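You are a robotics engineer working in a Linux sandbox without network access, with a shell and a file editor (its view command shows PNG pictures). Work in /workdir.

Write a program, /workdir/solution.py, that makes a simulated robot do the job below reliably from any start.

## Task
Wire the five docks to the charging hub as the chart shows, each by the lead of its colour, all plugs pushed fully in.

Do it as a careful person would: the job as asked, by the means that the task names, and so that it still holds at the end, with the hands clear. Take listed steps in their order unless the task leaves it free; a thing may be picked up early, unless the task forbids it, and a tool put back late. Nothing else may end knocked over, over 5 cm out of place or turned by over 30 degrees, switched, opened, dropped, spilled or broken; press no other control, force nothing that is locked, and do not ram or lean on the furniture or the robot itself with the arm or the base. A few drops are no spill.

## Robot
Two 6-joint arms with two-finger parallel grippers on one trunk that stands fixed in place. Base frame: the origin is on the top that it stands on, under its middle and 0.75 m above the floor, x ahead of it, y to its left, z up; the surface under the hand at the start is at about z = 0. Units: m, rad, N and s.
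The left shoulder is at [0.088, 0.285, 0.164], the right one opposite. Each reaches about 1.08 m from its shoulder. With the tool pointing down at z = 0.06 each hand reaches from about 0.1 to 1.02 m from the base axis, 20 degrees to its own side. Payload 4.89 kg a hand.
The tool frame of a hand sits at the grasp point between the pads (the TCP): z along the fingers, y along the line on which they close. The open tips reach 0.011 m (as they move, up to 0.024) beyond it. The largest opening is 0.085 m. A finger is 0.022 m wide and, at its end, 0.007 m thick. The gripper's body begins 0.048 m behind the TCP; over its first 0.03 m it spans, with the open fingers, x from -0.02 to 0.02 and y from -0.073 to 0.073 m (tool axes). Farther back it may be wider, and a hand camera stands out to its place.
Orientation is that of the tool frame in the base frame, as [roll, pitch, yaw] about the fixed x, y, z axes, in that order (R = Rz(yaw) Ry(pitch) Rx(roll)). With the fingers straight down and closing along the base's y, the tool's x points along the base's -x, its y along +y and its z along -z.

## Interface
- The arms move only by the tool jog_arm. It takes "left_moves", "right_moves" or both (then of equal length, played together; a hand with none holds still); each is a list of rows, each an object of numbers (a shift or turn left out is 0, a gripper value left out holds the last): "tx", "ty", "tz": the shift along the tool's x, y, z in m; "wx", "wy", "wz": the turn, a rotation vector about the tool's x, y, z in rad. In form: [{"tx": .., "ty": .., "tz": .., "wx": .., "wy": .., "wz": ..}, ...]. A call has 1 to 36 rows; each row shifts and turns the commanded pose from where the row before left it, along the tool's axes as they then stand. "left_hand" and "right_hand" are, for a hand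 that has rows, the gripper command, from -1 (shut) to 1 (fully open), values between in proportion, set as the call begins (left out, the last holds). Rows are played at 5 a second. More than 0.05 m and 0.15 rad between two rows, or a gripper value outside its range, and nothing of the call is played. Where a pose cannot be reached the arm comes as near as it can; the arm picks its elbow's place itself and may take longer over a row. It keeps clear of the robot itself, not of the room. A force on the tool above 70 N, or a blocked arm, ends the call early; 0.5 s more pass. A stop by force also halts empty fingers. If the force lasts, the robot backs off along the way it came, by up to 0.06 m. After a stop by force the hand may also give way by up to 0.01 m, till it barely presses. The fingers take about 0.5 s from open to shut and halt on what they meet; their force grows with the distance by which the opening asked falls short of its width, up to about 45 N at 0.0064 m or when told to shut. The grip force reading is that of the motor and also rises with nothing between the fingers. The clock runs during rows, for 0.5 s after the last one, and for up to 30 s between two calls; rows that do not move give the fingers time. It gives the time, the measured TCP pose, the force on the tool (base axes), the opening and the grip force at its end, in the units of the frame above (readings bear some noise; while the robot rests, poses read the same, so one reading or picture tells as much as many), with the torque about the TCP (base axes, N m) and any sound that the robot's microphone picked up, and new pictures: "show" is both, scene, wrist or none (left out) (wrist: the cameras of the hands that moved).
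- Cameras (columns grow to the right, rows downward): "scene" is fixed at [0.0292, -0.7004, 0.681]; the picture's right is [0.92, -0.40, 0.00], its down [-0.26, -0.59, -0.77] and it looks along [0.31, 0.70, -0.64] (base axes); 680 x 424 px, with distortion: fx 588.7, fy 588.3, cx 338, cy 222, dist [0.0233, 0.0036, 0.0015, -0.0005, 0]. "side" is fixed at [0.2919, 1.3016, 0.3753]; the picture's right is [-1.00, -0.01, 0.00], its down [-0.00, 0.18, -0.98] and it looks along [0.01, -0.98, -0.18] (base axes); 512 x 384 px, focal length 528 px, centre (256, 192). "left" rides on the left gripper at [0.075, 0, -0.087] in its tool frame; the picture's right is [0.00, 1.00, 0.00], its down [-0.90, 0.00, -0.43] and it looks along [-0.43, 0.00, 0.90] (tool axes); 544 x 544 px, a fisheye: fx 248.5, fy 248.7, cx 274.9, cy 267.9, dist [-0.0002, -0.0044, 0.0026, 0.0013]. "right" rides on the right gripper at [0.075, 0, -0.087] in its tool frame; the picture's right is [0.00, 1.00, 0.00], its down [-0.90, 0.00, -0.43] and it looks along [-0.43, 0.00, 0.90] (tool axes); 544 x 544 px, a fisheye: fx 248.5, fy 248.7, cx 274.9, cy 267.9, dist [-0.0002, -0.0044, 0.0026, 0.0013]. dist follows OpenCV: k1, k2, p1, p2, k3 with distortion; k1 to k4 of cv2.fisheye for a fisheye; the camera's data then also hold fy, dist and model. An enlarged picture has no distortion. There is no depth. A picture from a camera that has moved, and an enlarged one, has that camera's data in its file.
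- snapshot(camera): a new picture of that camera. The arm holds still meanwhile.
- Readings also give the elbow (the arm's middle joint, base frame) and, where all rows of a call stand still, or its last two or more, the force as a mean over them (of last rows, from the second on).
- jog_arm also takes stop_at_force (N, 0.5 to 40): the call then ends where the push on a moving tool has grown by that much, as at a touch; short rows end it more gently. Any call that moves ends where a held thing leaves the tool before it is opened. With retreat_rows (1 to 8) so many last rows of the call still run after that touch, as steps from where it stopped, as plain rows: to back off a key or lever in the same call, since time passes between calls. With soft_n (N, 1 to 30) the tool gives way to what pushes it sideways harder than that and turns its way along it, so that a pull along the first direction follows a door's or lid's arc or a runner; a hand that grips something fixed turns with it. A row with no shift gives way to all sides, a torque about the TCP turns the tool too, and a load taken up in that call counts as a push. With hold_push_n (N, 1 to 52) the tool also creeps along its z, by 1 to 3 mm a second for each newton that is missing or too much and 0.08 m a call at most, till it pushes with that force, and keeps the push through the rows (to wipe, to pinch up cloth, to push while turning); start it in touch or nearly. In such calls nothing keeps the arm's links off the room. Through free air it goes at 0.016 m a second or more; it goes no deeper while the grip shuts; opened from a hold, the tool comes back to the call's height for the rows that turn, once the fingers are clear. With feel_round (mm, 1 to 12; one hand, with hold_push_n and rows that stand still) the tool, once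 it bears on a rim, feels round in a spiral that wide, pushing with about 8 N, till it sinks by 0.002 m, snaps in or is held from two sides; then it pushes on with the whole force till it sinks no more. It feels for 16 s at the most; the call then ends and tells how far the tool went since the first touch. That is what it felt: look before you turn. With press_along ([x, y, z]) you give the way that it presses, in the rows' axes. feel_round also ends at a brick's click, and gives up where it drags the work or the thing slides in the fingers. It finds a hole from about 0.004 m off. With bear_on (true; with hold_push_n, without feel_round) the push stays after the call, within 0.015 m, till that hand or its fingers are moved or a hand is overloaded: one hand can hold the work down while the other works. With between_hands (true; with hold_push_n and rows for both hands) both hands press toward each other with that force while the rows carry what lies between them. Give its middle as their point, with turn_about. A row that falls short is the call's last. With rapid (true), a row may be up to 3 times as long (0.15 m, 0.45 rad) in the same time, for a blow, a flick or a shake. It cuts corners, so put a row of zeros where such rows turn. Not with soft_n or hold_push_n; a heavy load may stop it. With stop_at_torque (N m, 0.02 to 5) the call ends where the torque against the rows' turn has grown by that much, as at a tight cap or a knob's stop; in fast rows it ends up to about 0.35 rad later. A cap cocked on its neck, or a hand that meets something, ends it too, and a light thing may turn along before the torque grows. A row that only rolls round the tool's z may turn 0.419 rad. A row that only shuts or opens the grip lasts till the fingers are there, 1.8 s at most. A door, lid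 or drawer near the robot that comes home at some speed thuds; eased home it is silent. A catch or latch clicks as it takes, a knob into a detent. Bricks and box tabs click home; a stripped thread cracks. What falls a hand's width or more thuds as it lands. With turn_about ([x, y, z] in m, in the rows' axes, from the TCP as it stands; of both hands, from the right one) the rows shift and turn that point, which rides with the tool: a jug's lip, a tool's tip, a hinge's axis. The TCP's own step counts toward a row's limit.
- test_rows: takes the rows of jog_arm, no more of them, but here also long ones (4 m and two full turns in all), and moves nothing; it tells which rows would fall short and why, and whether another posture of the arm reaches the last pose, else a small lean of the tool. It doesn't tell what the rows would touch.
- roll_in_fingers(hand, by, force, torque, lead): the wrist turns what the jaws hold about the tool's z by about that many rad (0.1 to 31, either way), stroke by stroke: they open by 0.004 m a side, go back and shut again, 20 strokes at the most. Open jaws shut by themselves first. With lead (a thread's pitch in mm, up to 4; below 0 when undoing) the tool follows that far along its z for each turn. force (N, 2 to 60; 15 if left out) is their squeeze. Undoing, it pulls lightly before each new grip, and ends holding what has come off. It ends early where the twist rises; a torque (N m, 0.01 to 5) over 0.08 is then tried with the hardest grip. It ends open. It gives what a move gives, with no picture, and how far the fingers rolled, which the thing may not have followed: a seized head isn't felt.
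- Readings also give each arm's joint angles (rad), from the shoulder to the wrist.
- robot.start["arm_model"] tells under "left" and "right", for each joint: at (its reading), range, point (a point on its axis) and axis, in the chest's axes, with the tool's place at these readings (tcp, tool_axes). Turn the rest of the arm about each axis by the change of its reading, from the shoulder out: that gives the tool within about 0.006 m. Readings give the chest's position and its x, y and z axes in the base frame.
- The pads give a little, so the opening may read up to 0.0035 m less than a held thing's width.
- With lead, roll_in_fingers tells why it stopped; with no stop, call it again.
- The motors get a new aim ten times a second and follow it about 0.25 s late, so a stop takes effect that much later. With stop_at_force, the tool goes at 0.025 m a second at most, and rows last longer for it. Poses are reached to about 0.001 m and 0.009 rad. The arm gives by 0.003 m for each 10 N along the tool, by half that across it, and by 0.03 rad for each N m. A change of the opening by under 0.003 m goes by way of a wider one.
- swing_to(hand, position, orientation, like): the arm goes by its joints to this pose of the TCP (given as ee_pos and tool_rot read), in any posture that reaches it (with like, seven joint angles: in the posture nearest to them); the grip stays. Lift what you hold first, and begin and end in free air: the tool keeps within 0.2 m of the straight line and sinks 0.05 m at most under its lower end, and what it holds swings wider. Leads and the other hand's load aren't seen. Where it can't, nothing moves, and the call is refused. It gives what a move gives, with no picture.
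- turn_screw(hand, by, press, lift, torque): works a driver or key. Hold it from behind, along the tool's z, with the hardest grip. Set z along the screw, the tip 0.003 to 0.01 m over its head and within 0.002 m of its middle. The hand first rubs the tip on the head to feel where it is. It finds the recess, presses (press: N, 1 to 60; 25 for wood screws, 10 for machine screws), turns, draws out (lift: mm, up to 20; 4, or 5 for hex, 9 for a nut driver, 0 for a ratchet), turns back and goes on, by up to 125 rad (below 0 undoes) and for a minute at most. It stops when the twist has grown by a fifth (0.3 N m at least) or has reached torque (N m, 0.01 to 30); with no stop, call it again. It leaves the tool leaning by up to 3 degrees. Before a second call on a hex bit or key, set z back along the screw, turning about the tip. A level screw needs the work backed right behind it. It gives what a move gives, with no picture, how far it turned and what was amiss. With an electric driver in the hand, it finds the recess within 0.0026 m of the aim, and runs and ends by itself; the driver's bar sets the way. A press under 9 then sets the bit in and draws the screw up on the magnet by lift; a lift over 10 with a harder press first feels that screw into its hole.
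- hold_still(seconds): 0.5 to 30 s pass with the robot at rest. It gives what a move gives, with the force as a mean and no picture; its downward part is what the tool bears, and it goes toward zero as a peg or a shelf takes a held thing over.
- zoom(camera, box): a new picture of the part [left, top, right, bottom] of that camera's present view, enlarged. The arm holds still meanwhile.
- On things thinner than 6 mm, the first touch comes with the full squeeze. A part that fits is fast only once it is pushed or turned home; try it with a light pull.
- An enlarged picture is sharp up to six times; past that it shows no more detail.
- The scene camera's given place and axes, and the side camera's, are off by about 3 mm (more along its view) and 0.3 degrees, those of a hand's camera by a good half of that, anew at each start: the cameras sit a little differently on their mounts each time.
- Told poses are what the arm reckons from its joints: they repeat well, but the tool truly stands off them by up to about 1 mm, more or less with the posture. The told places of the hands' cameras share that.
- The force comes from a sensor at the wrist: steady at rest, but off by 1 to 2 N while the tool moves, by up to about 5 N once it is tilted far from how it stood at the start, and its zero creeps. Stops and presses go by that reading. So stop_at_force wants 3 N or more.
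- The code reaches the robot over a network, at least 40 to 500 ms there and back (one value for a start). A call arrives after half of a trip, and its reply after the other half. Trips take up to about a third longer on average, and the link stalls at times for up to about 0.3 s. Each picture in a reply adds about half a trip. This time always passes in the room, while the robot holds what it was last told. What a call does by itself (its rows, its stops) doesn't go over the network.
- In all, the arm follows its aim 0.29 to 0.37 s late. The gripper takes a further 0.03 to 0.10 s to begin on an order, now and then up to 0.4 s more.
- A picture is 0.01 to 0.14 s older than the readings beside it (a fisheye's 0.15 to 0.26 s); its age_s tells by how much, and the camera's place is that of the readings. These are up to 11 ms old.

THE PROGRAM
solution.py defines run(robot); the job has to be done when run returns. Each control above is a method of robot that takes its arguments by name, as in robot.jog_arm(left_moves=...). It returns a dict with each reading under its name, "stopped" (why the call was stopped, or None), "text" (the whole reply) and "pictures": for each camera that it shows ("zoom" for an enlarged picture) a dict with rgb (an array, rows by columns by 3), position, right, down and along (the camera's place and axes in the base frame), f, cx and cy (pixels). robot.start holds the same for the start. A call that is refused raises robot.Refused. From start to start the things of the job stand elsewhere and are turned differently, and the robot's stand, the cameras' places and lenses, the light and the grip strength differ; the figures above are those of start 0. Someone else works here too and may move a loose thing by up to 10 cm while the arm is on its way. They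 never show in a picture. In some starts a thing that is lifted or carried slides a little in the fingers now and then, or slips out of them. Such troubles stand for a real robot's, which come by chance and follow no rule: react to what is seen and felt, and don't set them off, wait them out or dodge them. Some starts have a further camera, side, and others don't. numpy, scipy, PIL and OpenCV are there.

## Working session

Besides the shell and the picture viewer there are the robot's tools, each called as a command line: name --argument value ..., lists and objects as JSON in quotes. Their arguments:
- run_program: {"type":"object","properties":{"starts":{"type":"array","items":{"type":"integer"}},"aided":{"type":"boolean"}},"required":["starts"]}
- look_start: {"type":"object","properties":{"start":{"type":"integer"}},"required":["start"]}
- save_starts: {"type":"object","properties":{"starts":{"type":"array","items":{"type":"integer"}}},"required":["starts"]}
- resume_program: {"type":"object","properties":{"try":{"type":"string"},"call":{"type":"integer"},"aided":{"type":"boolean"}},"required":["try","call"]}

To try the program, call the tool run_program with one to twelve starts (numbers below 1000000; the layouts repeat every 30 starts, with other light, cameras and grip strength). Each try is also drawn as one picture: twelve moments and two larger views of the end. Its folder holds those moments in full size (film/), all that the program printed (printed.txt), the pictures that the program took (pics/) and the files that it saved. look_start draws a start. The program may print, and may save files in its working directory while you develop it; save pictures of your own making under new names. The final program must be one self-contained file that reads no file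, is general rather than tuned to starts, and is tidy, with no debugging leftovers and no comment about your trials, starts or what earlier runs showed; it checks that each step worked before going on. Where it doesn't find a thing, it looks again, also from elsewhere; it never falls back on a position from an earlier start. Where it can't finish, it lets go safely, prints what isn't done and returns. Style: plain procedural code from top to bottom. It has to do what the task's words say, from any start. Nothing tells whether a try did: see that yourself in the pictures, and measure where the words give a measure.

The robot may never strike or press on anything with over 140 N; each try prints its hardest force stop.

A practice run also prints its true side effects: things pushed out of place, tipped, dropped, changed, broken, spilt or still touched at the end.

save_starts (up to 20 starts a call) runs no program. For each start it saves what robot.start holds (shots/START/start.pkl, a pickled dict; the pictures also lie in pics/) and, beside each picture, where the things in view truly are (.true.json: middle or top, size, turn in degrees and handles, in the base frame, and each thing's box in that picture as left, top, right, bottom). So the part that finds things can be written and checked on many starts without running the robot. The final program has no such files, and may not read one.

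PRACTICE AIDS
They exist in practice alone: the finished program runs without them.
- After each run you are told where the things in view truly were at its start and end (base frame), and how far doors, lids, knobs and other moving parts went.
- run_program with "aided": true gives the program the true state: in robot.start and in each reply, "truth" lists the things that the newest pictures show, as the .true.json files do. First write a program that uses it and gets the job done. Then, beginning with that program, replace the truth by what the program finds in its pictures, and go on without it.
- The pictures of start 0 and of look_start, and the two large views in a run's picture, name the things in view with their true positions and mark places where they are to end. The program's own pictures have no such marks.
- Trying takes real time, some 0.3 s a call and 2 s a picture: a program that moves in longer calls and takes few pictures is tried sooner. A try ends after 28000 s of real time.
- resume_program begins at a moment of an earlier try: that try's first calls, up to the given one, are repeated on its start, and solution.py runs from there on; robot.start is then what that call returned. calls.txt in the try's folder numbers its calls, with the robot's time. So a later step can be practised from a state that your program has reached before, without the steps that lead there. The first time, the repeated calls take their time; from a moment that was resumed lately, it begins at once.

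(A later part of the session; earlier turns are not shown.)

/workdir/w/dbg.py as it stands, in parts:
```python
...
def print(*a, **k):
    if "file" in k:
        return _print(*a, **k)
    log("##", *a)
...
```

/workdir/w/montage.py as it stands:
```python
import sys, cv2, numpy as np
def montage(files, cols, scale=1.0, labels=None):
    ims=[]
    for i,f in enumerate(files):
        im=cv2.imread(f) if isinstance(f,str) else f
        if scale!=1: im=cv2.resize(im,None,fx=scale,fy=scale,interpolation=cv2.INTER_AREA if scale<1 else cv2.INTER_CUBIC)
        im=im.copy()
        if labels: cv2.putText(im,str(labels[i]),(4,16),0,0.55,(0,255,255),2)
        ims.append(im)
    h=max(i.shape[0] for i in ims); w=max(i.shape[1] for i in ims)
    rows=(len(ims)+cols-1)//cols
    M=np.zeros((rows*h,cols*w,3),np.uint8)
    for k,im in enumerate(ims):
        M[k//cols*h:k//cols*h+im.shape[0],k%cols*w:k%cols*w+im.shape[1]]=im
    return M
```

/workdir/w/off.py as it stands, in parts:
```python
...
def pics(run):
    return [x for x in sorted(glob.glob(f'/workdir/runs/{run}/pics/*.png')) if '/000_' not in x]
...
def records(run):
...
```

View /workdir/runs/010_start30/film.png

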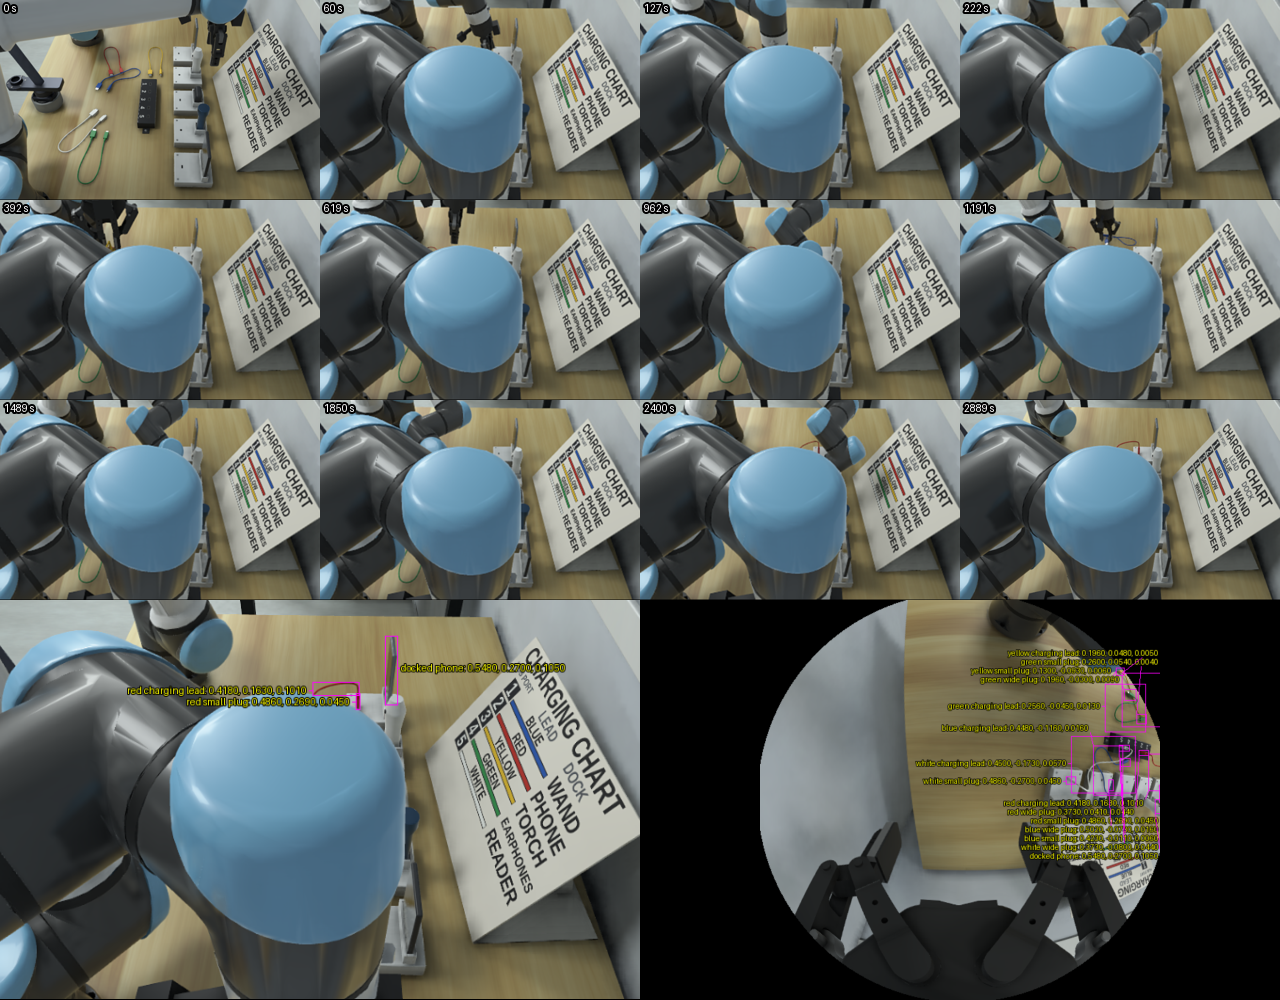

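```bash
cd /workdir/runs; awk '/## yellow hub wide/{c++} c==1' 010_start30/log.txt | cut -c1-420 | head -40; grep -h "out of reach" 010*/log.txt | cut -c1-300 | head -20
```

```text
## yellow hub wide False True ['left'] [0.3682 0.1626 0.0045] -88.0 0.01
  [51] t=90.4 left n=19 [0.3671 0.1918 0.0654] [  0.3  54.9 -88.2] F=[0.2, -0.7, -1.6] w=0.0852  
  [52] t=92.2 left n=2 [0.3671 0.1918 0.0654] [  0.3  54.9 -88.2] F=[0.0, -0.8, -1.6] w=0.0416 {'left_hand': -0.0117647058823529} 
  [53] pic27 zoom {'camera': 'left', 'box': [221, 274, 333, 386]}
  [54] t=94.7 left n=3 [0.3665 0.1904 0.0454] [  0.1  54.8 -87.7] F=[0.2, -0.2, -1.4] w=0.0276 {'left_hand': -0.3411764705882353} 
  [55] t=96.9 left n=3 [0.3665 0.1903 0.0251] [  0.1  54.8 -87.7] F=[-0.2, -0.8, -1.6] w=0.0276 {'stop_at_force': 6} 
  [56] t=98.5 left n=2 [0.3665 0.1904 0.0252] [  0.1  54.8 -87.7] F=[0.1, -0.9, -1.3] w=0.0172 {'left_hand': -1.0} 
  [57] t=104.0 left n=22 [0.3665 0.1906 0.4214] [  0.2   0.3 -87.7] F=[0.1, 0.4, -1.2] w=0.0172  
  [58] t=112.3 left n=36 [0.2828 0.0252 0.4208] [   0.3   -0.2 -176.8] F=[0.6, 0.8, -0.7] w=0.0172  
  [59] t=120.5 left n=36 [ 0.1978 -0.1483  0.4215] [-0.2  0.1 90.3] F=[0.7, 0.3, -0.4] w=0.0172  
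  [60] t=122.1 left n=3 [ 0.1978 -0.1483  0.4215] [-0.2  0.1 90.3] F=[0.2, 0.4, -0.7] w=0.0172  
  [61] t=127.4 left n=21 [ 0.3427 -0.0259  0.1517] [-0.2  0.1 90.3] F=[0.3, -0.2, -0.2] w=0.0172  
  [62] t=134.4 left n=30 [0.3417 0.0001 0.1407] [  -0.1  -35.  -179.9] F=[0.7, -0.5, -0.3] w=0.0172  
  [63] pic28 zoom {'camera': 'left', 'box': [206, 231, 347, 372]}
  [64] t=138.5 left n=5 [0.342  0.0001 0.0855] [  -0.1  -35.  -179.9] F=[0.8, 0.1, -0.5] w=0.0172 {'stop_at_force': 8} 
  [65] t=141.3 left n=12 [ 0.3422 -0.0001  0.0687] [  -0.1  -35.  -179.9] F=[0.8, -0.3, 0.2] w=0.0172 {'stop_at_force': 3} ["stopped in row 10 (left hand): the force on the tool changed by as much as was asked; the commanded pose now lies on the row's lin"]
  [66] t=149.6 left n=36 [ 0.3422 -0.0004  0.0687] [   0.1  -35.2 -162.1] F=[0.9, -0.1, -0.6] w=0.0168  
  [67] t=157.8 left n=36 [ 0.3423 -0.0002  0.0689] [   0.1  -34.9 -111.9] F=[0.8, 0.6, 1.0] w=0.0168  
  [68] t=166.1 left n=36 [0.345  0.0029 0.0684] [ -1.8 -34.9 -46.6] F=[0.3, -0.1, 0.8] w=0.0168  ['left hand out of reach, approached as far as the arm can: row 36 (row 36: joint 6 at its end (1 is at the shoulder); short by 0.00']
  [69] t=167.5 left n=36 [0.3467 0.0048 0.0682] [ -3.1 -34.8 -46. ] F=[0.5, 0.0, 0.9] w=0.0168  ['left hand out of reach, approached as far as the arm can: row 2 (row 2: joint 6 at its end (1 is at the shoulder); short by 0.002 ']
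  [70] t=168.9 left n=36 [0.3479 0.0064 0.0687] [ -4.  -34.8 -44.9] F=[-0.2, 0.1, 0.4] w=0.0168  ['left hand out of reach, approached as far as the arm can: row 2 (row 2: joint 6 at its end (1 is at the shoulder); short by 0.002 ']
  [71] t=178.1 left n=36 [0.3631 0.0296 0.0683] [-18.1 -37.9 -34.4] F=[0.0, 0.1, 0.6] w=0.0168  
  [72] t=186.3 left n=36 [0.3687 0.0406 0.0687] [-25.  -41.3 -29.7] F=[0.2, 0.4, 0.0] w=0.0168  
  [73] t=188.1 left n=4 [0.3579 0.0441 0.0705] [-25.  -41.3 -29.7] F=[0.6, -0.4, -0.2] w=0.0168  
  [74] t=197.3 left n=36 [0.3564 0.0397 0.0713] [-23.1 -41.3 -38.9] F=[0.5, 0.0, 0.5] w=0.0168 {'stop_at_force': 3} 
  [75] t=205.5 left n=36 [0.355  0.0374 0.0726] [-21.2 -40.8 -49. ] F=[0.5, 0.0, 0.1] w=0.0168 {'stop_at_force': 3} 
  [76] t=213.8 left n=36 [0.3541 0.0324 0.0717] [-19.7 -40.4 -59.3] F=[0.8, 0.6, 0.6] w=0.0168 {'stop_at_force': 3} 
  [77] t=222.0 left n=36 [0.3538 0.0289 0.0698] [-17.9 -40.1 -69.5] F=[0.6, 0.3, 0.9] w=0.0168 {'stop_at_force': 3} 
  [78] t=230.2 left n=36 [0.3538 0.0254 0.0673] [-16.5 -39.6 -79.8] F=[0.4, 0.8, 0.8] w=0.0168 {'stop_at_force': 3} 
  [79] t=233.7 left n=36 [0.3545 0.0246 0.067 ] [-16.  -39.7 -82.9] F=[0.5, 0.3, 1.6] w=0.0168 {'stop_at_force': 3} ["stopped in row 13 (left hand): the force on the tool changed by as much as was asked; the commanded pose now lies on the row's lin"]
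  [80] t=251.3 left n=3 [0.358  0.0269 0.0621] [-15.9 -40.1 -84.9] F=[0.2, -0.7, 9.9] w=0.0172 {'hold_push_n': 16, 'feel_round': 4} ['the left tool went since the first touch: [0.0039, 0.0023, -0.0046]']
## wide extra -0.2 depth 6.6 [] off [ 3.7294 26.6059]
  [81] t=253.3 left n=5 [0.3581 0.0284 0.0789] [-15.4 -39.6 -84.5] F=[0.4, 0.4, 0.5] w=0.0172  
  [82] t=261.5 left n=36 [0.342  0.0091 0.0816] [   0.5  -35.4 -179.7] F=[0.3, -0.4, -0.8] w=0.0172 {'stop_at_force': 8} 
  [83] t=264.3 left n=12 [0.3423 0.0091 0.0649] [   0.4  -35.5 -179.7] F=[0.8, -0.1, 0.4] w=0.0172 {'stop_at_force': 3} ["stopped in row 10 (left hand): the force on the tool changed by as much as was asked; the commanded pose now lies on the row's lin"]
  [84] t=272.6 left n=36 [0.3426 0.009  0.0655] [   0.6  -35.2 -161.8] F=[0.4, -0.1, -0.7] w=0.0172  
  [85] t=280.8 left n=36 [0.3421 0.0093 0.0656] [  -0.1  -35.  -112.2] F=[0.9, 0.2, 1.2] w=0.0172  
  [86] t=289.0 left n=36 [0.3447 0.0115 0.0648] [ -2.1 -35.2 -45.7] F=[0.1, 0.3, 1.3] w=0.0168  ['left hand out of reach, approached as far as the arm can: row 36 (row 36: joint 6 at its end (1 is at the shoulder); short by 0.00']
  [87] t=290.4 left n=36 [0.3465 0.0138 0.0648] [ -3.3 -35.3 -44.9] F=[0.5, 0.4, 1.2] w=0.0168  ['left hand out of reach, approached as far as the arm can: row 2 (row 2: joint 6 at its end (1 is at the shoulder); short by 0.002 ']
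  [88] t=291.9 left n=36 [0.3477 0.0151 0.0647] [ -4.2 -35.3 -43.9] F=[-0.2, -0.1, 0.7] w=0.0168  ['left hand out of reach, approached as far as the arm can: row 2 (row 2: joint 6 at its end (1 is at the shoulder); short by 0.002 ']
  [68] t=166.1 left n=36 [0.345  0.0029 0.0684] [ -1.8 -34.9 -46.6] F=[0.3, -0.1, 0.8] w=0.0168  ['left hand out of reach, approached as far as the arm can: row 36 (row 36: joint 6 at its end (1 is at the shoulder); short by 0.00']
  [69] t=167.5 left n=36 [0.3467 0.0048 0.0682] [ -3.1 -34.8 -46. ] F=[0.5, 0.0, 0.9] w=0.0168  ['left hand out of reach, approached as far as the arm can: row 2 (row 2: joint 6 at its end (1 is at the shoulder); short by 0.002 ']
  [70] t=168.9 left n=36 [0.3479 0.0064 0.0687] [ -4.  -34.8 -44.9] F=[-0.2, 0.1, 0.4] w=0.0168  ['left hand out of reach, approached as far as the arm can: row 2 (row 2: joint 6 at its end (1 is at the shoulder); short by 0.002 ']
  [86] t=289.0 left n=36 [0.3447 0.0115 0.0648] [ -2.1 -35.2 -45.7] F=[0.1, 0.3, 1.3] w=0.0168  ['left hand out of reach, approached as far as the arm can: row 36 (row 36: joint 6 at its end (1 is at the shoulder); short by 0.00']
  [87] t=290.4 left n=36 [0.3465 0.0138 0.0648] [ -3.3 -35.3 -44.9] F=[0.5, 0.4, 1.2] w=0.0168  ['left hand out of reach, approached as far as the arm can: row 2 (row 2: joint 6 at its end (1 is at the shoulder); short by 0.002 ']
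  [88] t=291.9 left n=36 [0.3477 0.0151 0.0647] [ -4.2 -35.3 -43.9] F=[-0.2, -0.1, 0.7] w=0.0168  ['left hand out of reach, approached as far as the arm can: row 2 (row 2: joint 6 at its end (1 is at the shoulder); short by 0.002 ']
  [295] t=890.8 left n=36 [0.3452 0.0834 0.0681] [ -1.5 -34.6 -38.5] F=[-0.4, 0.1, 0.9] w=0.0172  ['left hand out of reach, approached as far as the arm can: row 3 (row 3: joint 6 at its end (1 is at the shoulder); short by 0.002 ']
  [296] t=892.2 left n=36 [0.3463 0.0845 0.0678] [ -2.9 -34.4 -37.7] F=[0.0, 0.1, 0.6] w=0.0172  ['left hand out of reach, approached as far as the arm can: row 2 (row 2: joint 6 at its end (1 is at the shoulder); short by 0.002 ']
  [317] t=1034.4 left n=36 [0.3458 0.0919 0.0681] [ -1.6 -35.4 -37.4] F=[0.1, -0.2, 1.2] w=0.0168  ['left hand out of reach, approached as far as the arm can: row 4 (row 4: joint 6 at its end (1 is at the shoulder); short by 0.002 ']
  [318] t=1035.8 left n=36 [0.3464 0.0938 0.0681] [ -3.  -35.1 -36.7] F=[0.3, -0.1, 1.3] w=0.0168  ['left hand out of reach, approached as far as the arm can: row 2 (row 2: joint 6 at its end (1 is at the shoulder); short by 0.002 ']
  [361] t=1267.9 left n=36 [0.344  0.0824 0.0681] [ -1.1 -34.4 -39.3] F=[-0.2, -0.6, 1.3] w=0.0192  ['left hand out of reach, approached as far as the arm can: row 2 (row 2: joint 6 at its end (1 is at the shoulder); short by 0.002 ']
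  [362] t=1269.3 left n=36 [0.3456 0.0845 0.0681] [ -2.  -34.5 -38.2] F=[0.3, -0.2, 1.5] w=0.0192  ['left hand out of reach, approached as far as the arm can: row 2 (row 2: joint 6 at its end (1 is at the shoulder); short by 0.002 ']
  [382] t=1417.5 left n=36 [0.3439 0.0923 0.067 ] [ -1.9 -35.  -37.6] F=[-0.1, -0.8, 2.0] w=0.0172  ['left hand out of reach, approached as far as the arm can: row 4 (row 4: joint 6 at its end (1 is at the shoulder); short by 0.002 ']
  [383] t=1418.9 left n=36 [0.3448 0.0943 0.0668] [ -2.8 -35.1 -36.6] F=[-0.1, -0.5, 1.4] w=0.0172  ['left hand out of reach, approached as far as the arm can: row 2 (row 2: joint 6 at its end (1 is at the shoulder); short by 0.002 ']
  [454] t=1735.1 left n=36 [0.3432 0.0827 0.0631] [ -1.3 -34.8 -39.1] F=[-0.4, -0.2, 2.2] w=0.0168  ['left hand out of reach, approached as far as the arm can: row 2 (row 2: joint 6 at its end (1 is at the shoulder); short by 0.002 ']
  [455] t=1736.5 left n=36 [0.3451 0.0851 0.0634] [ -2.2 -34.9 -38.1] F=[0.0, -0.6, 2.4] w=0.0168  ['left hand out of reach, approached as far as the arm can: row 2 (row 2: joint 6 at its end (1 is at the shoulder); short by 0.002 ']
  [473] t=1860.0 left n=36 [0.3451 0.0904 0.0633] [ -1.7 -35.  -37.5] F=[-0.5, -0.2, 2.7] w=0.0168  ['left hand out of reach, approached as far as the arm can: row 4 (row 4: joint 6 at its end (1 is at the shoulder); short by 0.002 ']
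  [474] t=1861.4 left n=36 [0.3463 0.0926 0.0629] [ -3.1 -34.8 -36.8] F=[0.0, -0.2, 2.6] w=0.0168  ['left hand out of reach, approached as far as the arm can: row 2 (row 2: joint 6 at its end (1 is at the shoulder); short by 0.002 ']
  [628] t=2380.1 left n=36 [ 0.3459 -0.0375  0.0682] [ -1.6 -35.2 -49.8] F=[0.2, 0.3, 3.7] w=0.0172  ['left hand out of reach, approached as far as the arm can: row 34 (row 34: joint 6 at its end (1 is at the shoulder); short by 0.00']
  [629] t=2381.5 left n=36 [ 0.3477 -0.0356  0.069 ] [ -3.  -35.  -49.2] F=[0.0, 0.2, 3.1] w=0.0172  ['left hand out of reach, approached as far as the arm can: row 2 (row 2: joint 6 at its end (1 is at the shoulder); short by 0.002 ']
```

```bash
cd /workdir/runs; ls -l --time-style=full-iso 010_start30 010_start31 | cut -c30-; grep -h "stopped in row" 010_start30/calls.txt | head -2; head -c 600 010_start30/calls.txt; grep -A14 "## red hub wide False True \['left', 'right'\]" 010_start30/log.txt | head -0; awk '/## red hub wide False True \[.left/{c=1} /## green hub/{c=0} c==1' 010_start30/log.txt | cut -c1-300
```

```text
270 1970-01-01 00:00:00.000000000 +0000 calls.txt
096 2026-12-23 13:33:49.502053576 +0000 film
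754 1970-01-01 00:00:00.000000000 +0000 film.png
353 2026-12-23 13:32:21.666049377 +0000 log.txt
480 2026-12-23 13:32:18.584353720 +0000 pics
  0 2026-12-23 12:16:39.671292132 +0000 printed.txt
953 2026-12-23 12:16:39.134420032 +0000 solution.py
202 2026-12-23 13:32:18.594049230 +0000 truth.jsonl



557 1970-01-01 00:00:00.000000000 +0000 calls.txt
096 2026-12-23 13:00:22.609957634 +0000 film
361 1970-01-01 00:00:00.000000000 +0000 film.png
588 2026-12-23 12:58:58.737953625 +0000 log.txt
096 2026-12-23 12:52:48.972738588 +0000 pics
889 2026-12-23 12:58:58.761953626 +0000 printed.txt
953 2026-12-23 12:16:38.843506319 +0000 solution.py
734 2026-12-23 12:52:48.985935948 +0000 truth.jsonl
1 2.3 s jog_arm
2 4.5 s jog_arm
3 4.9 s snapshot
4 7.4 s jog_arm
5 7.7 s zoom
6 11.4 s jog_arm
7 11.7 s zoom
8 14.1 s jog_arm
9 14.5 s zoom
10 18.5 s jog_arm
11 18.9 s zoom
12 22.9 s jog_arm
13 23.2 s zoom
14 25.7 s jog_arm
15 26.0 s zoom
16 29.9 s jog_arm
17 33.7 s jog_arm
18 34.1 s zoom
19 37.7 s jog_arm
20 38.0 s zoom
21 40.5 s jog_arm
22 40.8 s zoom
23 44.9 s jog_arm
24 45.2 s zoom
25 49.3 s jog_arm
26 49.6 s zoom
27 52.0 s jog_arm
28 52.4 s zoom
29 56.6 s jog_arm
30 56.9 s zoom
31 59.5 s jog_arm
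32 59.9 s zoom
33 62.5 s jog_arm
34 62.8 s zoom
35 65.5 s jog_arm
36 65.8 s zoom
37 68.4 s jog## red hub wide False True ['left', 'right'] [0.243  0.1022 0.0045] 106.0 0.01
  [541] t=2109.0 left n=17 [0.2511 0.0737 0.0643] [  0.2  55.  105.3] F=[0.0, -0.3, 4.2] w=0.0852  
  [542] t=2110.7 left n=2 [0.2511 0.0737 0.0644] [  0.2  55.  105.3] F=[0.1, -0.4, 4.3] w=0.0416 {'left_hand': -0.0117647058823529} 
  [543] pic120 zoom {'camera': 'left', 'box': [220, 273, 333, 386]}
  [544] t=2113.1 left n=3 [0.2511 0.0747 0.0444] [  0.3  55.  105.3] F=[0.3, 0.0, 3.9] w=0.0276 {'left_hand': -0.3411764705882353} 
  [545] t=2115.3 left n=3 [0.2502 0.0747 0.0246] [  0.2  55.  105.3] F=[0.2, 0.1, 4.6] w=0.0276 {'stop_at_force': 6} 
  [546] t=2117.0 left n=2 [0.2502 0.0747 0.0247] [  0.2  55.  105.3] F=[0.1, 0.0, 4.9] w=0.0168 {'left_hand': -1.0} 
  [547] t=2122.4 left n=22 [0.2516 0.0735 0.4201] [  0.1   0.4 105.4] F=[-0.4, -0.2, 1.0] w=0.0168  
  [548] t=2130.7 left n=36 [0.2369 0.154  0.4205] [  -0.1    0.2 -160.4] F=[-0.2, -0.4, 1.5] w=0.0172  
  [549] t=2138.1 left n=32 [0.2264 0.2152 0.4203] [ -0.2  -0.2 -90.1] F=[-0.3, -0.4, 1.6] w=0.0172  
  [550] t=2143.4 left n=21 [0.3482 0.0705 0.1499] [ -0.2  -0.2 -90.2] F=[0.0, 0.2, 1.5] w=0.0172  
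  [551] t=2150.4 left n=30 [0.3428 0.0403 0.1387] [ -0.2 -34.8 180. ] F=[-0.3, 0.0, 1.3] w=0.0172  
  [552] pic121 zoom {'camera': 'left', 'box': [206, 231, 347, 372]}
  [553] t=2154.6 left n=5 [0.3429 0.0402 0.0835] [ -0.2 -34.8 180. ] F=[-0.4, -0.2, 1.7] w=0.0172 {'stop_at_force': 8} 
  [554] t=2157.2 left n=12 [0.3433 0.0401 0.0688] [ -0.2 -34.8 180. ] F=[0.0, -0.8, 2.4] w=0.0172 {'stop_at_force': 3} ["stopped in row 9 (left hand): the force on the tool changed by as much as was asked; the commanded pose now lies on the row's line"]
  [555] t=2159.2 left n=5 [0.3535 0.0404 0.0707] [  -0.2  -35.3 -180. ] F=[-0.3, -0.1, 0.8] w=0.0172  
  [556] t=2160.8 left n=5 [0.3533 0.0401 0.0683] [ -0.2 -35.2 179.9] F=[-0.9, -0.3, 1.0] w=0.0172 {'stop_at_force': 3} ["stopped in row 4 (left hand): the force on the tool changed by as much as was asked; the commanded pose now lies on the row's line"]
  [557] t=2165.2 left n=3 [0.3518 0.0396 0.0592] [  -0.7  -38.7 -180. ] F=[0.0, 0.0, 3.6] w=0.0172 {'hold_push_n': 16, 'feel_round': 4} ['the left tool went since the first touch: [-0.0013, -0.0004, -0.0066]', 'heard: snap', 'stopped in row 3 (left hand): it sank and bears again, or is held from two
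## wide extra -0.1 depth 9.6 ['snap'] off [-2.3963 -0.694 ]
  [558] t=2166.8 left n=2 [0.3518 0.0397 0.0592] [  -0.6  -38.7 -180. ] F=[0.2, -0.4, 2.0] w=0.028 {'left_hand': -0.3364705882352942} 
  [559] t=2169.1 left n=6 [0.3292 0.039  0.1394] [  -0.6  -38.7 -180. ] F=[0.1, -0.5, 0.7] w=0.028  
  [560] t=2171.9 left n=9 [0.2853 0.1639 0.2832] [  0.3   5.4 179.7] F=[-0.5, -0.3, 1.7] w=0.028  
  [561] t=2173.7 left n=2 [0.2854 0.1639 0.2831] [  0.2   5.4 179.7] F=[-0.3, -0.2, 1.5] w=0.0852 {'left_hand': 1.0} 
  [562] pic122 snapshot {'camera': 'left'}
  [563] pic123 zoom {'camera': 'left', 'box': [271, 151, 361, 241]}
## red dock flat False True ['left', 'right'] [0.2334 0.2335 0.004 ] 135.0 0.01
  [564] t=2179.4 left n=14 [0.2552 0.2132 0.0632] [ -0.3  55.  135.5] F=[-0.3, 0.2, 3.9] w=0.0852  
  [565] t=2181.2 left n=2 [0.2552 0.2131 0.0632] [ -0.3  54.9 135.5] F=[-0.6, 0.0, 4.2] w=0.042 {'left_hand': -0.0117647058823529} 
  [566] pic124 zoom {'camera': 'left', 'box': [218, 272, 332, 385]}
  [567] t=2183.6 left n=3 [0.2542 0.2141 0.0434] [ -0.3  54.9 135.6] F=[0.0, -0.1, 4.0] w=0.024 {'left_hand': -0.43529411764705883} 
  [568] t=2185.8 left n=3 [0.2541 0.2142 0.0238] [ -0.3  54.9 135.6] F=[0.0, 0.2, 3.9] w=0.024 {'stop_at_force': 6} 
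  [569] t=2187.6 left n=2 [0.2541 0.2142 0.0238] [ -0.3  54.9 135.9] F=[-0.3, 0.1, 3.9] w=0.0132 {'left_hand': -1.0} 
  [570] t=2190.3 left n=8 [0.2776 0.1791 0.1394] [ -0.3  54.9 135.9] F=[-0.3, 0.1, 3.1] w=0.0132  
  [571] t=2197.7 left n=32 [0.4535 0.2704 0.1361] [  0.  -35.3 179.8] F=[-0.1, -0.8, 1.8] w=0.0132  
  [572] pic125 zoom {'camera': 'left', 'box': [206, 231, 347, 372]}
  [573] t=2201.8 left n=5 [0.4535 0.2707 0.0806] [  0.  -35.3 179.8] F=[-0.2, -0.4, 1.2] w=0.0132 {'stop_at_force': 8} 
  [574] t=2204.5 left n=12 [0.4543 0.2706 0.0656] [  0.  -35.3 179.8] F=[-0.1, -1.0, 2.3] w=0.0132 {'stop_at_force': 3} ["stopped in row 9 (left hand): the force on the tool changed by as much as was asked; the commanded pose now lies on the row's line"]
  [575] t=2206.5 left n=5 [0.4656 0.2711 0.0677] [  -0.   -34.8 -179.7] F=[-0.7, -0.2, 0.9] w=0.0132  
  [576] t=2208.2 left n=5 [0.466  0.2709 0.0648] [  -0.   -34.8 -179.7] F=[0.8, -0.9, 1.8] w=0.0132 {'stop_at_force': 3} ["stopped in row 4 (left hand): the force on the tool changed by as much as was asked; the commanded pose now lies on the row's line"]
  [577] t=2216.5 left n=3 [0.465  0.2712 0.0591] [ -0.1 -35.2 177.9] F=[2.6, -0.6, -2.9] w=0.0128 {'hold_push_n': 16, 'feel_round': 4} ['the left tool went since the first touch: [-0.0009, 0.0003, -0.005]', 'heard: snap', 'stopped in row 3 (left hand): it sank and bears again, or is held from two si
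## flat extra -0.3 depth 6.5 ['snap'] off [-0.8729  0.699 ]
  [578] t=2218.1 left n=2 [0.4649 0.2712 0.0605] [  0.  -35.3 177.9] F=[0.5, -0.7, 1.3] w=0.024 {'left_hand': -0.43999999999999995} 
  [579] t=2220.3 left n=6 [0.4439 0.2717 0.1412] [  0.  -35.2 177.9] F=[0.2, -0.3, 0.6] w=0.024  
  [580] t=2223.6 left n=11 [ 0.301  -0.1026  0.2844] [  0.1   5.6 180. ] F=[-0.1, -0.2, 1.5] w=0.024  
  [581] t=2225.4 left n=2 [ 0.3011 -0.1026  0.2844] [  0.2   5.6 180. ] F=[-0.1, -0.1, 1.7] w=0.0852 {'left_hand': 1.0} 
  [582] pic126 snapshot {'camera': 'left'}
  [583] pic127 zoom {'camera': 'left', 'box': [206, 142, 296, 232]}
  [584] pic128 zoom {'camera': 'left', 'box': [204, 108, 294, 198]}
```

```bash
cd /workdir/w; python3 - <<'E'
from off import *
fs=[];lab=[]
for s in (30,31):
    for r in records(f'010_start{s}'):
        if r['tag'] and r['tag'].startswith('inhand'): fs.append(r['file']); lab.append(f"{s} p{r['pic']} {r['tag'][7:]}")
cv2.imwrite('m.png',montage(fs,6,0.5,lab))
E
cd ../runs; grep -B9 "fingers hold\|came down\|lies differently" 010_start3[01]/log.txt | grep "pic\|##" | cut -c1-150 | head -50
```

```text
010_start30/log.txt-  [216] pic60 zoom {'camera': 'left', 'box': [259, 62, 349, 152]}
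010_start30/log.txt-## yellow hub wide False True ['left', 'right'] [0.0943 0.1714 0.0045] 139.0 0.02
010_start30/log.txt-  [219] pic61 zoom {'camera': 'left', 'box': [220, 272, 333, 385]}
010_start30/log.txt:## yellow lead, hub end: the fingers hold 9 mm in place of 17 mm
010_start30/log.txt-## green hub flat False False [] [ 0.208  -0.1642  0.004 ] -64.0 0.01
010_start30/log.txt-  [687] pic152 zoom {'camera': 'right', 'box': [215, 214, 334, 333]}
010_start30/log.txt:## green lead, hub end: the fingers hold 9 mm in place of 13 mm
010_start30/log.txt-  [708] pic166 zoom {'camera': 'right', 'box': [145, 114, 235, 204]}
010_start30/log.txt-## green hub flat False False [] [ 0.2076 -0.1632  0.004 ] -59.0 0.01
010_start30/log.txt-  [711] pic167 zoom {'camera': 'right', 'box': [214, 214, 334, 334]}
010_start30/log.txt:## green lead, hub end: the fingers hold 9 mm in place of 13 mm
010_start30/log.txt-  [732] pic181 zoom {'camera': 'right', 'box': [150, 98, 240, 188]}
010_start30/log.txt-## green hub flat False False [] [ 0.208  -0.1627  0.004 ] -58.0 0.01
010_start30/log.txt-  [735] pic182 zoom {'camera': 'right', 'box': [215, 214, 335, 334]}
010_start30/log.txt:## green lead, hub end: the fingers hold 9 mm in place of 13 mm
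010_start30/log.txt-  [742] pic183 snapshot {'camera': 'right'}
010_start30/log.txt-  [743] pic184 zoom {'camera': 'right', 'box': [221, 125, 311, 215]}
010_start30/log.txt-## green hub wide True False [] [ 0.2083 -0.1624  0.0085] -57.0 0.01
010_start30/log.txt-  [746] pic185 zoom {'camera': 'right', 'box': [215, 214, 334, 333]}
010_start30/log.txt:## green lead, hub end: from close by the plug lies differently
010_start30/log.txt-  [749] pic186 snapshot {'camera': 'right'}
010_start30/log.txt-  [750] pic187 zoom {'camera': 'right', 'box': [334, 167, 424, 257]}
010_start30/log.txt-  [751] pic188 zoom {'camera': 'right', 'box': [204, 125, 294, 215]}
010_start30/log.txt-## green hub wide True False [] [ 0.2084 -0.1625  0.0085] -57.0 0.01
010_start30/log.txt-  [754] pic189 zoom {'camera': 'right', 'box': [215, 213, 335, 333]}
010_start30/log.txt:## green lead, hub end: from close by the plug lies differently
010_start31/log.txt-  [234] pic41 snapshot {'camera': 'left'}
010_start31/log.txt-  [235] pic42 zoom {'camera': 'left', 'box': [320, 129, 410, 219]}
010_start31/log.txt-  [236] pic43 zoom {'camera': 'left', 'box': [298, 165, 388, 255]}
010_start31/log.txt-## yellow hub wide True False [] [0.2712 0.1404 0.0085] -36.0 0.02
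010_start31/log.txt-  [239] pic44 zoom {'camera': 'left', 'box': [216, 213, 334, 331]}
010_start31/log.txt:## yellow lead, hub end: from close by the plug lies differently
010_start31/log.txt-  [242] pic45 snapshot {'camera': 'left'}
010_start31/log.txt-  [243] pic46 zoom {'camera': 'left', 'box': [285, 94, 375, 184]}
010_start31/log.txt-  [244] pic47 zoom {'camera': 'left', 'box': [263, 130, 353, 220]}
010_start31/log.txt-## yellow hub wide False False [] [0.2714 0.1407 0.0045] -33.0 0.01
010_start31/log.txt-  [247] pic48 zoom {'camera': 'left', 'box': [216, 212, 334, 330]}
010_start31/log.txt:## yellow lead, hub end: the fingers came down on something
010_start31/log.txt-  [252] pic49 snapshot {'camera': 'left'}
010_start31/log.txt-  [253] pic50 zoom {'camera': 'left', 'box': [284, 94, 374, 184]}
010_start31/log.txt-  [254] pic51 zoom {'camera': 'left', 'box': [262, 130, 352, 220]}
010_start31/log.txt-## yellow hub wide False False [] [0.2711 0.1406 0.0045] -32.0 0.01
010_start31/log.txt-  [257] pic52 zoom {'camera': 'left', 'box': [217, 212, 335, 330]}
010_start31/log.txt:## yellow lead, hub end: the fingers came down on something
010_start31/log.txt-  [262] pic53 snapshot {'camera': 'left'}
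010_start31/log.txt-  [263] pic54 zoom {'camera': 'left', 'box': [286, 94, 376, 184]}
010_start31/log.txt-  [264] pic55 zoom {'camera': 'left', 'box': [263, 130, 353, 220]}
010_start31/log.txt-## yellow hub wide False False [] [0.2711 0.1406 0.0045] -31.0 0.02
010_start31/log.txt-  [267] pic56 zoom {'camera': 'left', 'box': [217, 213, 335, 331]}
010_start31/log.txt:## yellow lead, hub end: the fingers came down on something
```

View /workdir/w/m.png

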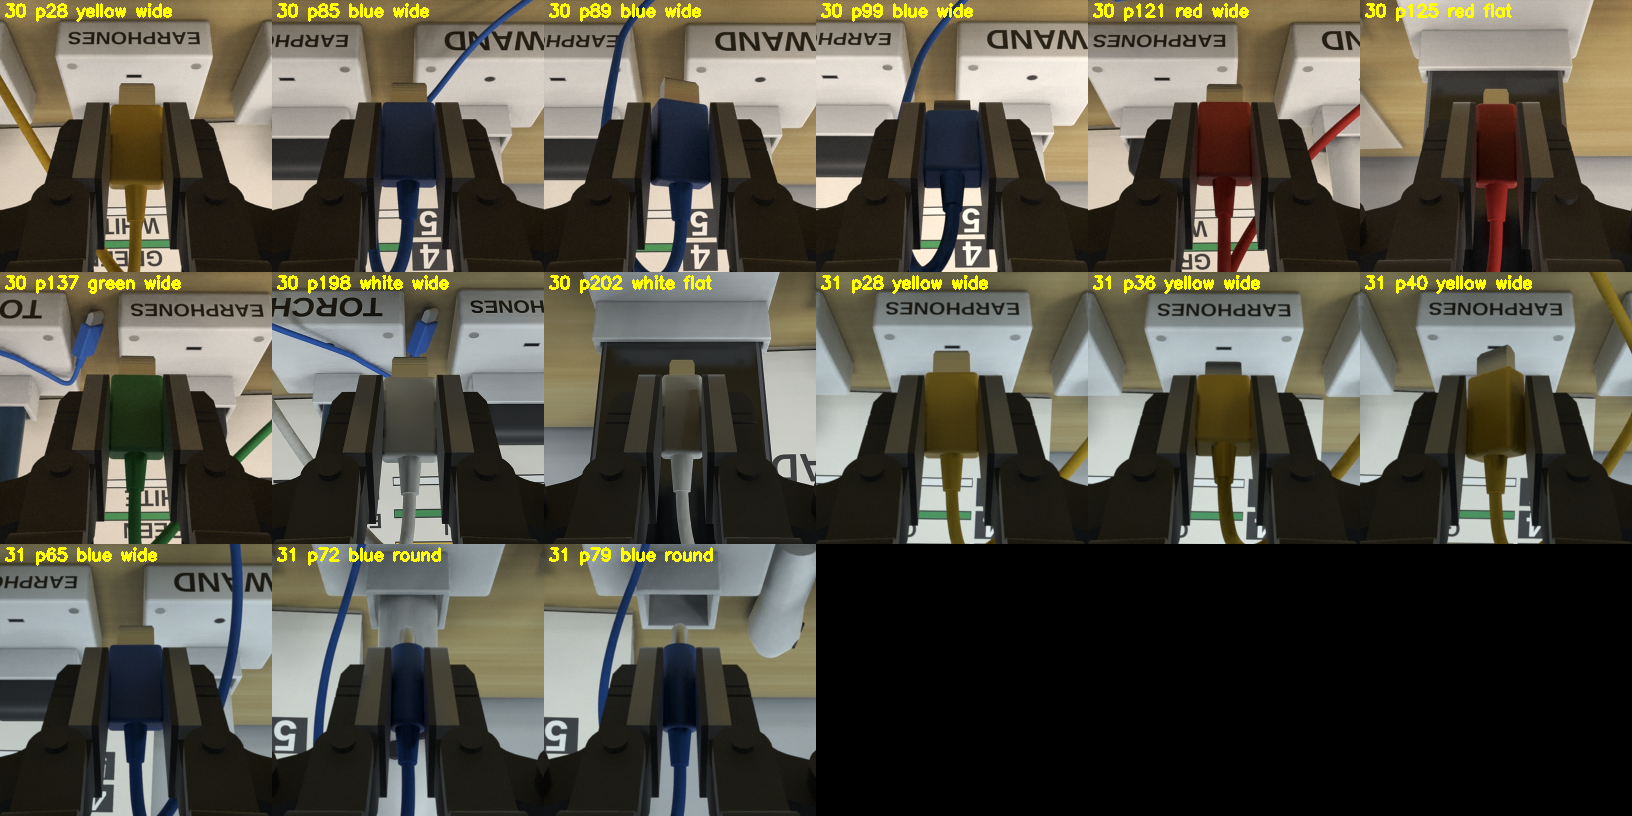

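```bash
cd /workdir/w; cat > pk.py <<'E'
# usage: pk.py run:pic,pic run:pic ... [cols scale]
from off import *
fs=[];lab=[];cols=6;sc=0.5
for a in sys.argv[1:]:
    if a.startswith('c='): cols=int(a[2:]); continue
    if a.startswith('s='): sc=float(a[2:]); continue
    run,ps=a.split(':'); P=pics(run)
    for p in ps.split(','):
        for q in (range(int(p.split('-')[0]),int(p.split('-')[1])+1) if '-' in p[1:] else [int(p)]):
            fs.append(P[q-1] if q>0 else P[q]); lab.append(f"{run.split('start')[1]} p{q}")
cv2.imwrite('m.png',montage(fs,cols,sc,lab))
E
python3 pk.py 010_start30:60,61,152,184,185,88,98 010_start31:43,44,48,35,39; python3 - <<'E'
from off import *
for s,ps,n in ((30,(61,),'yellow wide plug'),(30,(152,185),'green wide plug'),(30,(88,98),'blue wide plug'),(31,(44,48,35,39),'yellow wide plug')):
    rs=records(f'010_start{s}')
    for p in ps: print(s,p,rs[p-1]['T'][n])
E
cd ../runs; grep -A6 "pic48 " 010_start31/log.txt | cut -c1-250;  grep -A8 "pic98 " 010_start30/log.txt | cut -c1-250; grep "did not arrive" -B1 010_start30/log.txt | cut -c1-250
```

```text
30 61 {'name': 'yellow wide plug', 'centre': [0.105, 0.162, 0.01], 'size': [0.017, 0.009, 0.045], 'yaw': -131.0, 'tilt': 90, 'foot_top_z': [0.0, 0.019]}
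30 152 {'name': 'green wide plug', 'centre': [0.202, -0.153, 0.01], 'size': [0.017, 0.009, 0.045], 'yaw': -154.0, 'tilt': 90, 'foot_top_z': [0.0, 0.019]}
30 185 {'name': 'green wide plug', 'centre': [0.202, -0.152, 0.009], 'size': [0.017, 0.009, 0.045], 'yaw': -147.0, 'tilt': 90, 'foot_top_z': [0.0, 0.019]}
30 88 {'name': 'blue wide plug', 'centre': [0.341, 0.382, 0.008], 'size': [0.017, 0.009, 0.045], 'yaw': -174.0, 'tilt': 89, 'foot_top_z': [0.0, 0.015]}
30 98 {'name': 'blue wide plug', 'centre': [0.27, -0.017, 0.014], 'size': [0.017, 0.009, 0.045], 'yaw': -179.0, 'tilt': 52, 'foot_top_z': [-0.003, 0.032]}
31 44 {'name': 'yellow wide plug', 'centre': [0.262, 0.145, 0.013], 'size': [0.017, 0.009, 0.045], 'yaw': -97.0, 'tilt': 75, 'foot_top_z': [-0.002, 0.028]}
31 48 {'name': 'yellow wide plug', 'centre': [0.262, 0.145, 0.013], 'size': [0.017, 0.009, 0.045], 'yaw': -97.0, 'tilt': 75, 'foot_top_z': [-0.002, 0.028]}
31 35 {'name': 'yellow wide plug', 'centre': [0.218, -0.113, 0.009], 'size': [0.017, 0.009, 0.045], 'yaw': -173.0, 'tilt': 71, 'foot_top_z': [-0.003, 0.022]}
31 39 {'name': 'yellow wide plug', 'centre': [0.181, -0.074, 0.009], 'size': [0.017, 0.009, 0.045], 'yaw': 139.0, 'tilt': 90, 'foot_top_z': [0.0, 0.017]}
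  [247] pic48 zoom {'camera': 'left', 'box': [216, 212, 334, 330]}
  [248] t=915.6 left n=3 [0.2645 0.1432 0.0481] [ -0.   -0.  148.3] F=[0.8, -0.9, 0.1] w=0.0276 {'left_hand': -0.3411764705882353} 
  [249] t=917.2 left n=3 [0.2651 0.1429 0.0324] [  0.1  -0.  148.3] F=[0.8, -0.9, 1.1] w=0.0276 {'stop_at_force': 6} ["stopped in row 2 (left hand): the force on the tool changed by as much as was asked; the commanded pose now lies on the row's line"
## yellow lead, hub end: the fingers came down on something
  [250] t=919.9 left n=10 [0.3369 0.0981 0.2854] [ -0.3   5.9 179.9] F=[0.9, -0.4, -0.1] w=0.0276  
  [251] t=921.3 left n=2 [0.3369 0.0982 0.2853] [ -0.3   5.9 179.9] F=[0.8, -0.7, 0.1] w=0.0852 {'left_hand': 1.0} 
  [252] pic49 snapshot {'camera': 'left'}
  [440] pic98 zoom {'camera': 'left', 'box': [221, 273, 334, 385]}
  [441] t=1675.0 left n=3 [ 0.2706 -0.0027  0.0439] [  0.2  55.1 -91.1] F=[0.0, -0.3, 0.3] w=0.0284 {'left_hand': -0.3411764705882353} 
  [442] t=1677.3 left n=3 [ 0.2707 -0.0028  0.0237] [  0.2  55.1 -91.1] F=[-0.7, -0.5, -0.2] w=0.0284 {'stop_at_force': 6} 
  [443] t=1678.9 left n=2 [ 0.2706 -0.0028  0.0236] [  0.2  55.1 -91.1] F=[-0.3, -0.6, -0.3] w=0.0168 {'left_hand': -1.0} 
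  [444] t=1684.3 left n=22 [ 0.2692 -0.0023  0.4197] [  0.4   0.1 -90.9] F=[-0.1, 0.1, 0.6] w=0.0168  
  [445] t=1689.4 left n=20 [0.2935 0.2969 0.4195] [  0.1  -0.2 -90. ] F=[0.2, -0.3, 0.6] w=0.0168  
  [446] t=1694.6 left n=21 [0.3597 0.1186 0.1501] [  0.4   0.1 -90. ] F=[-0.1, 0.4, 1.8] w=0.0168  
  [447] t=1701.7 left n=30 [0.3425 0.0807 0.1391] [   0.2  -35.  -179.7] F=[0.6, 0.2, 0.6] w=0.0172  
  [448] pic99 zoom {'camera': 'left', 'box': [206, 231, 347, 372]}
  [337] t=1173.4 left n=19 [0.3412 0.3721 0.4156] [  -0.3    0.6 -100.2] F=[0.0, 0.1, -0.1] w=0.0168  
## the left hand did not arrive: the hand fell short
--
  [403] t=1562.5 left n=21 [ 0.3152 -0.1463  0.4155] [ -0.2   0.3 100.2] F=[-0.4, 0.3, 0.8] w=0.0172  
## the left hand did not arrive: the hand fell short
--
  [432] t=1651.9 left n=19 [0.2659 0.0022 0.0621] [ -0.5  54.6 -89.4] F=[-0.5, -0.4, 0.1] w=0.0852  
## blue lead, hub end: the left hand did not arrive: the hand fell short
--
  [605] t=2286.8 left n=21 [ 0.2949 -0.1756  0.062 ] [-0.1 55.3 95.7] F=[0.8, 0.2, 3.9] w=0.0852  
## green lead, hub end: the left hand did not arrive: the hand fell short
```

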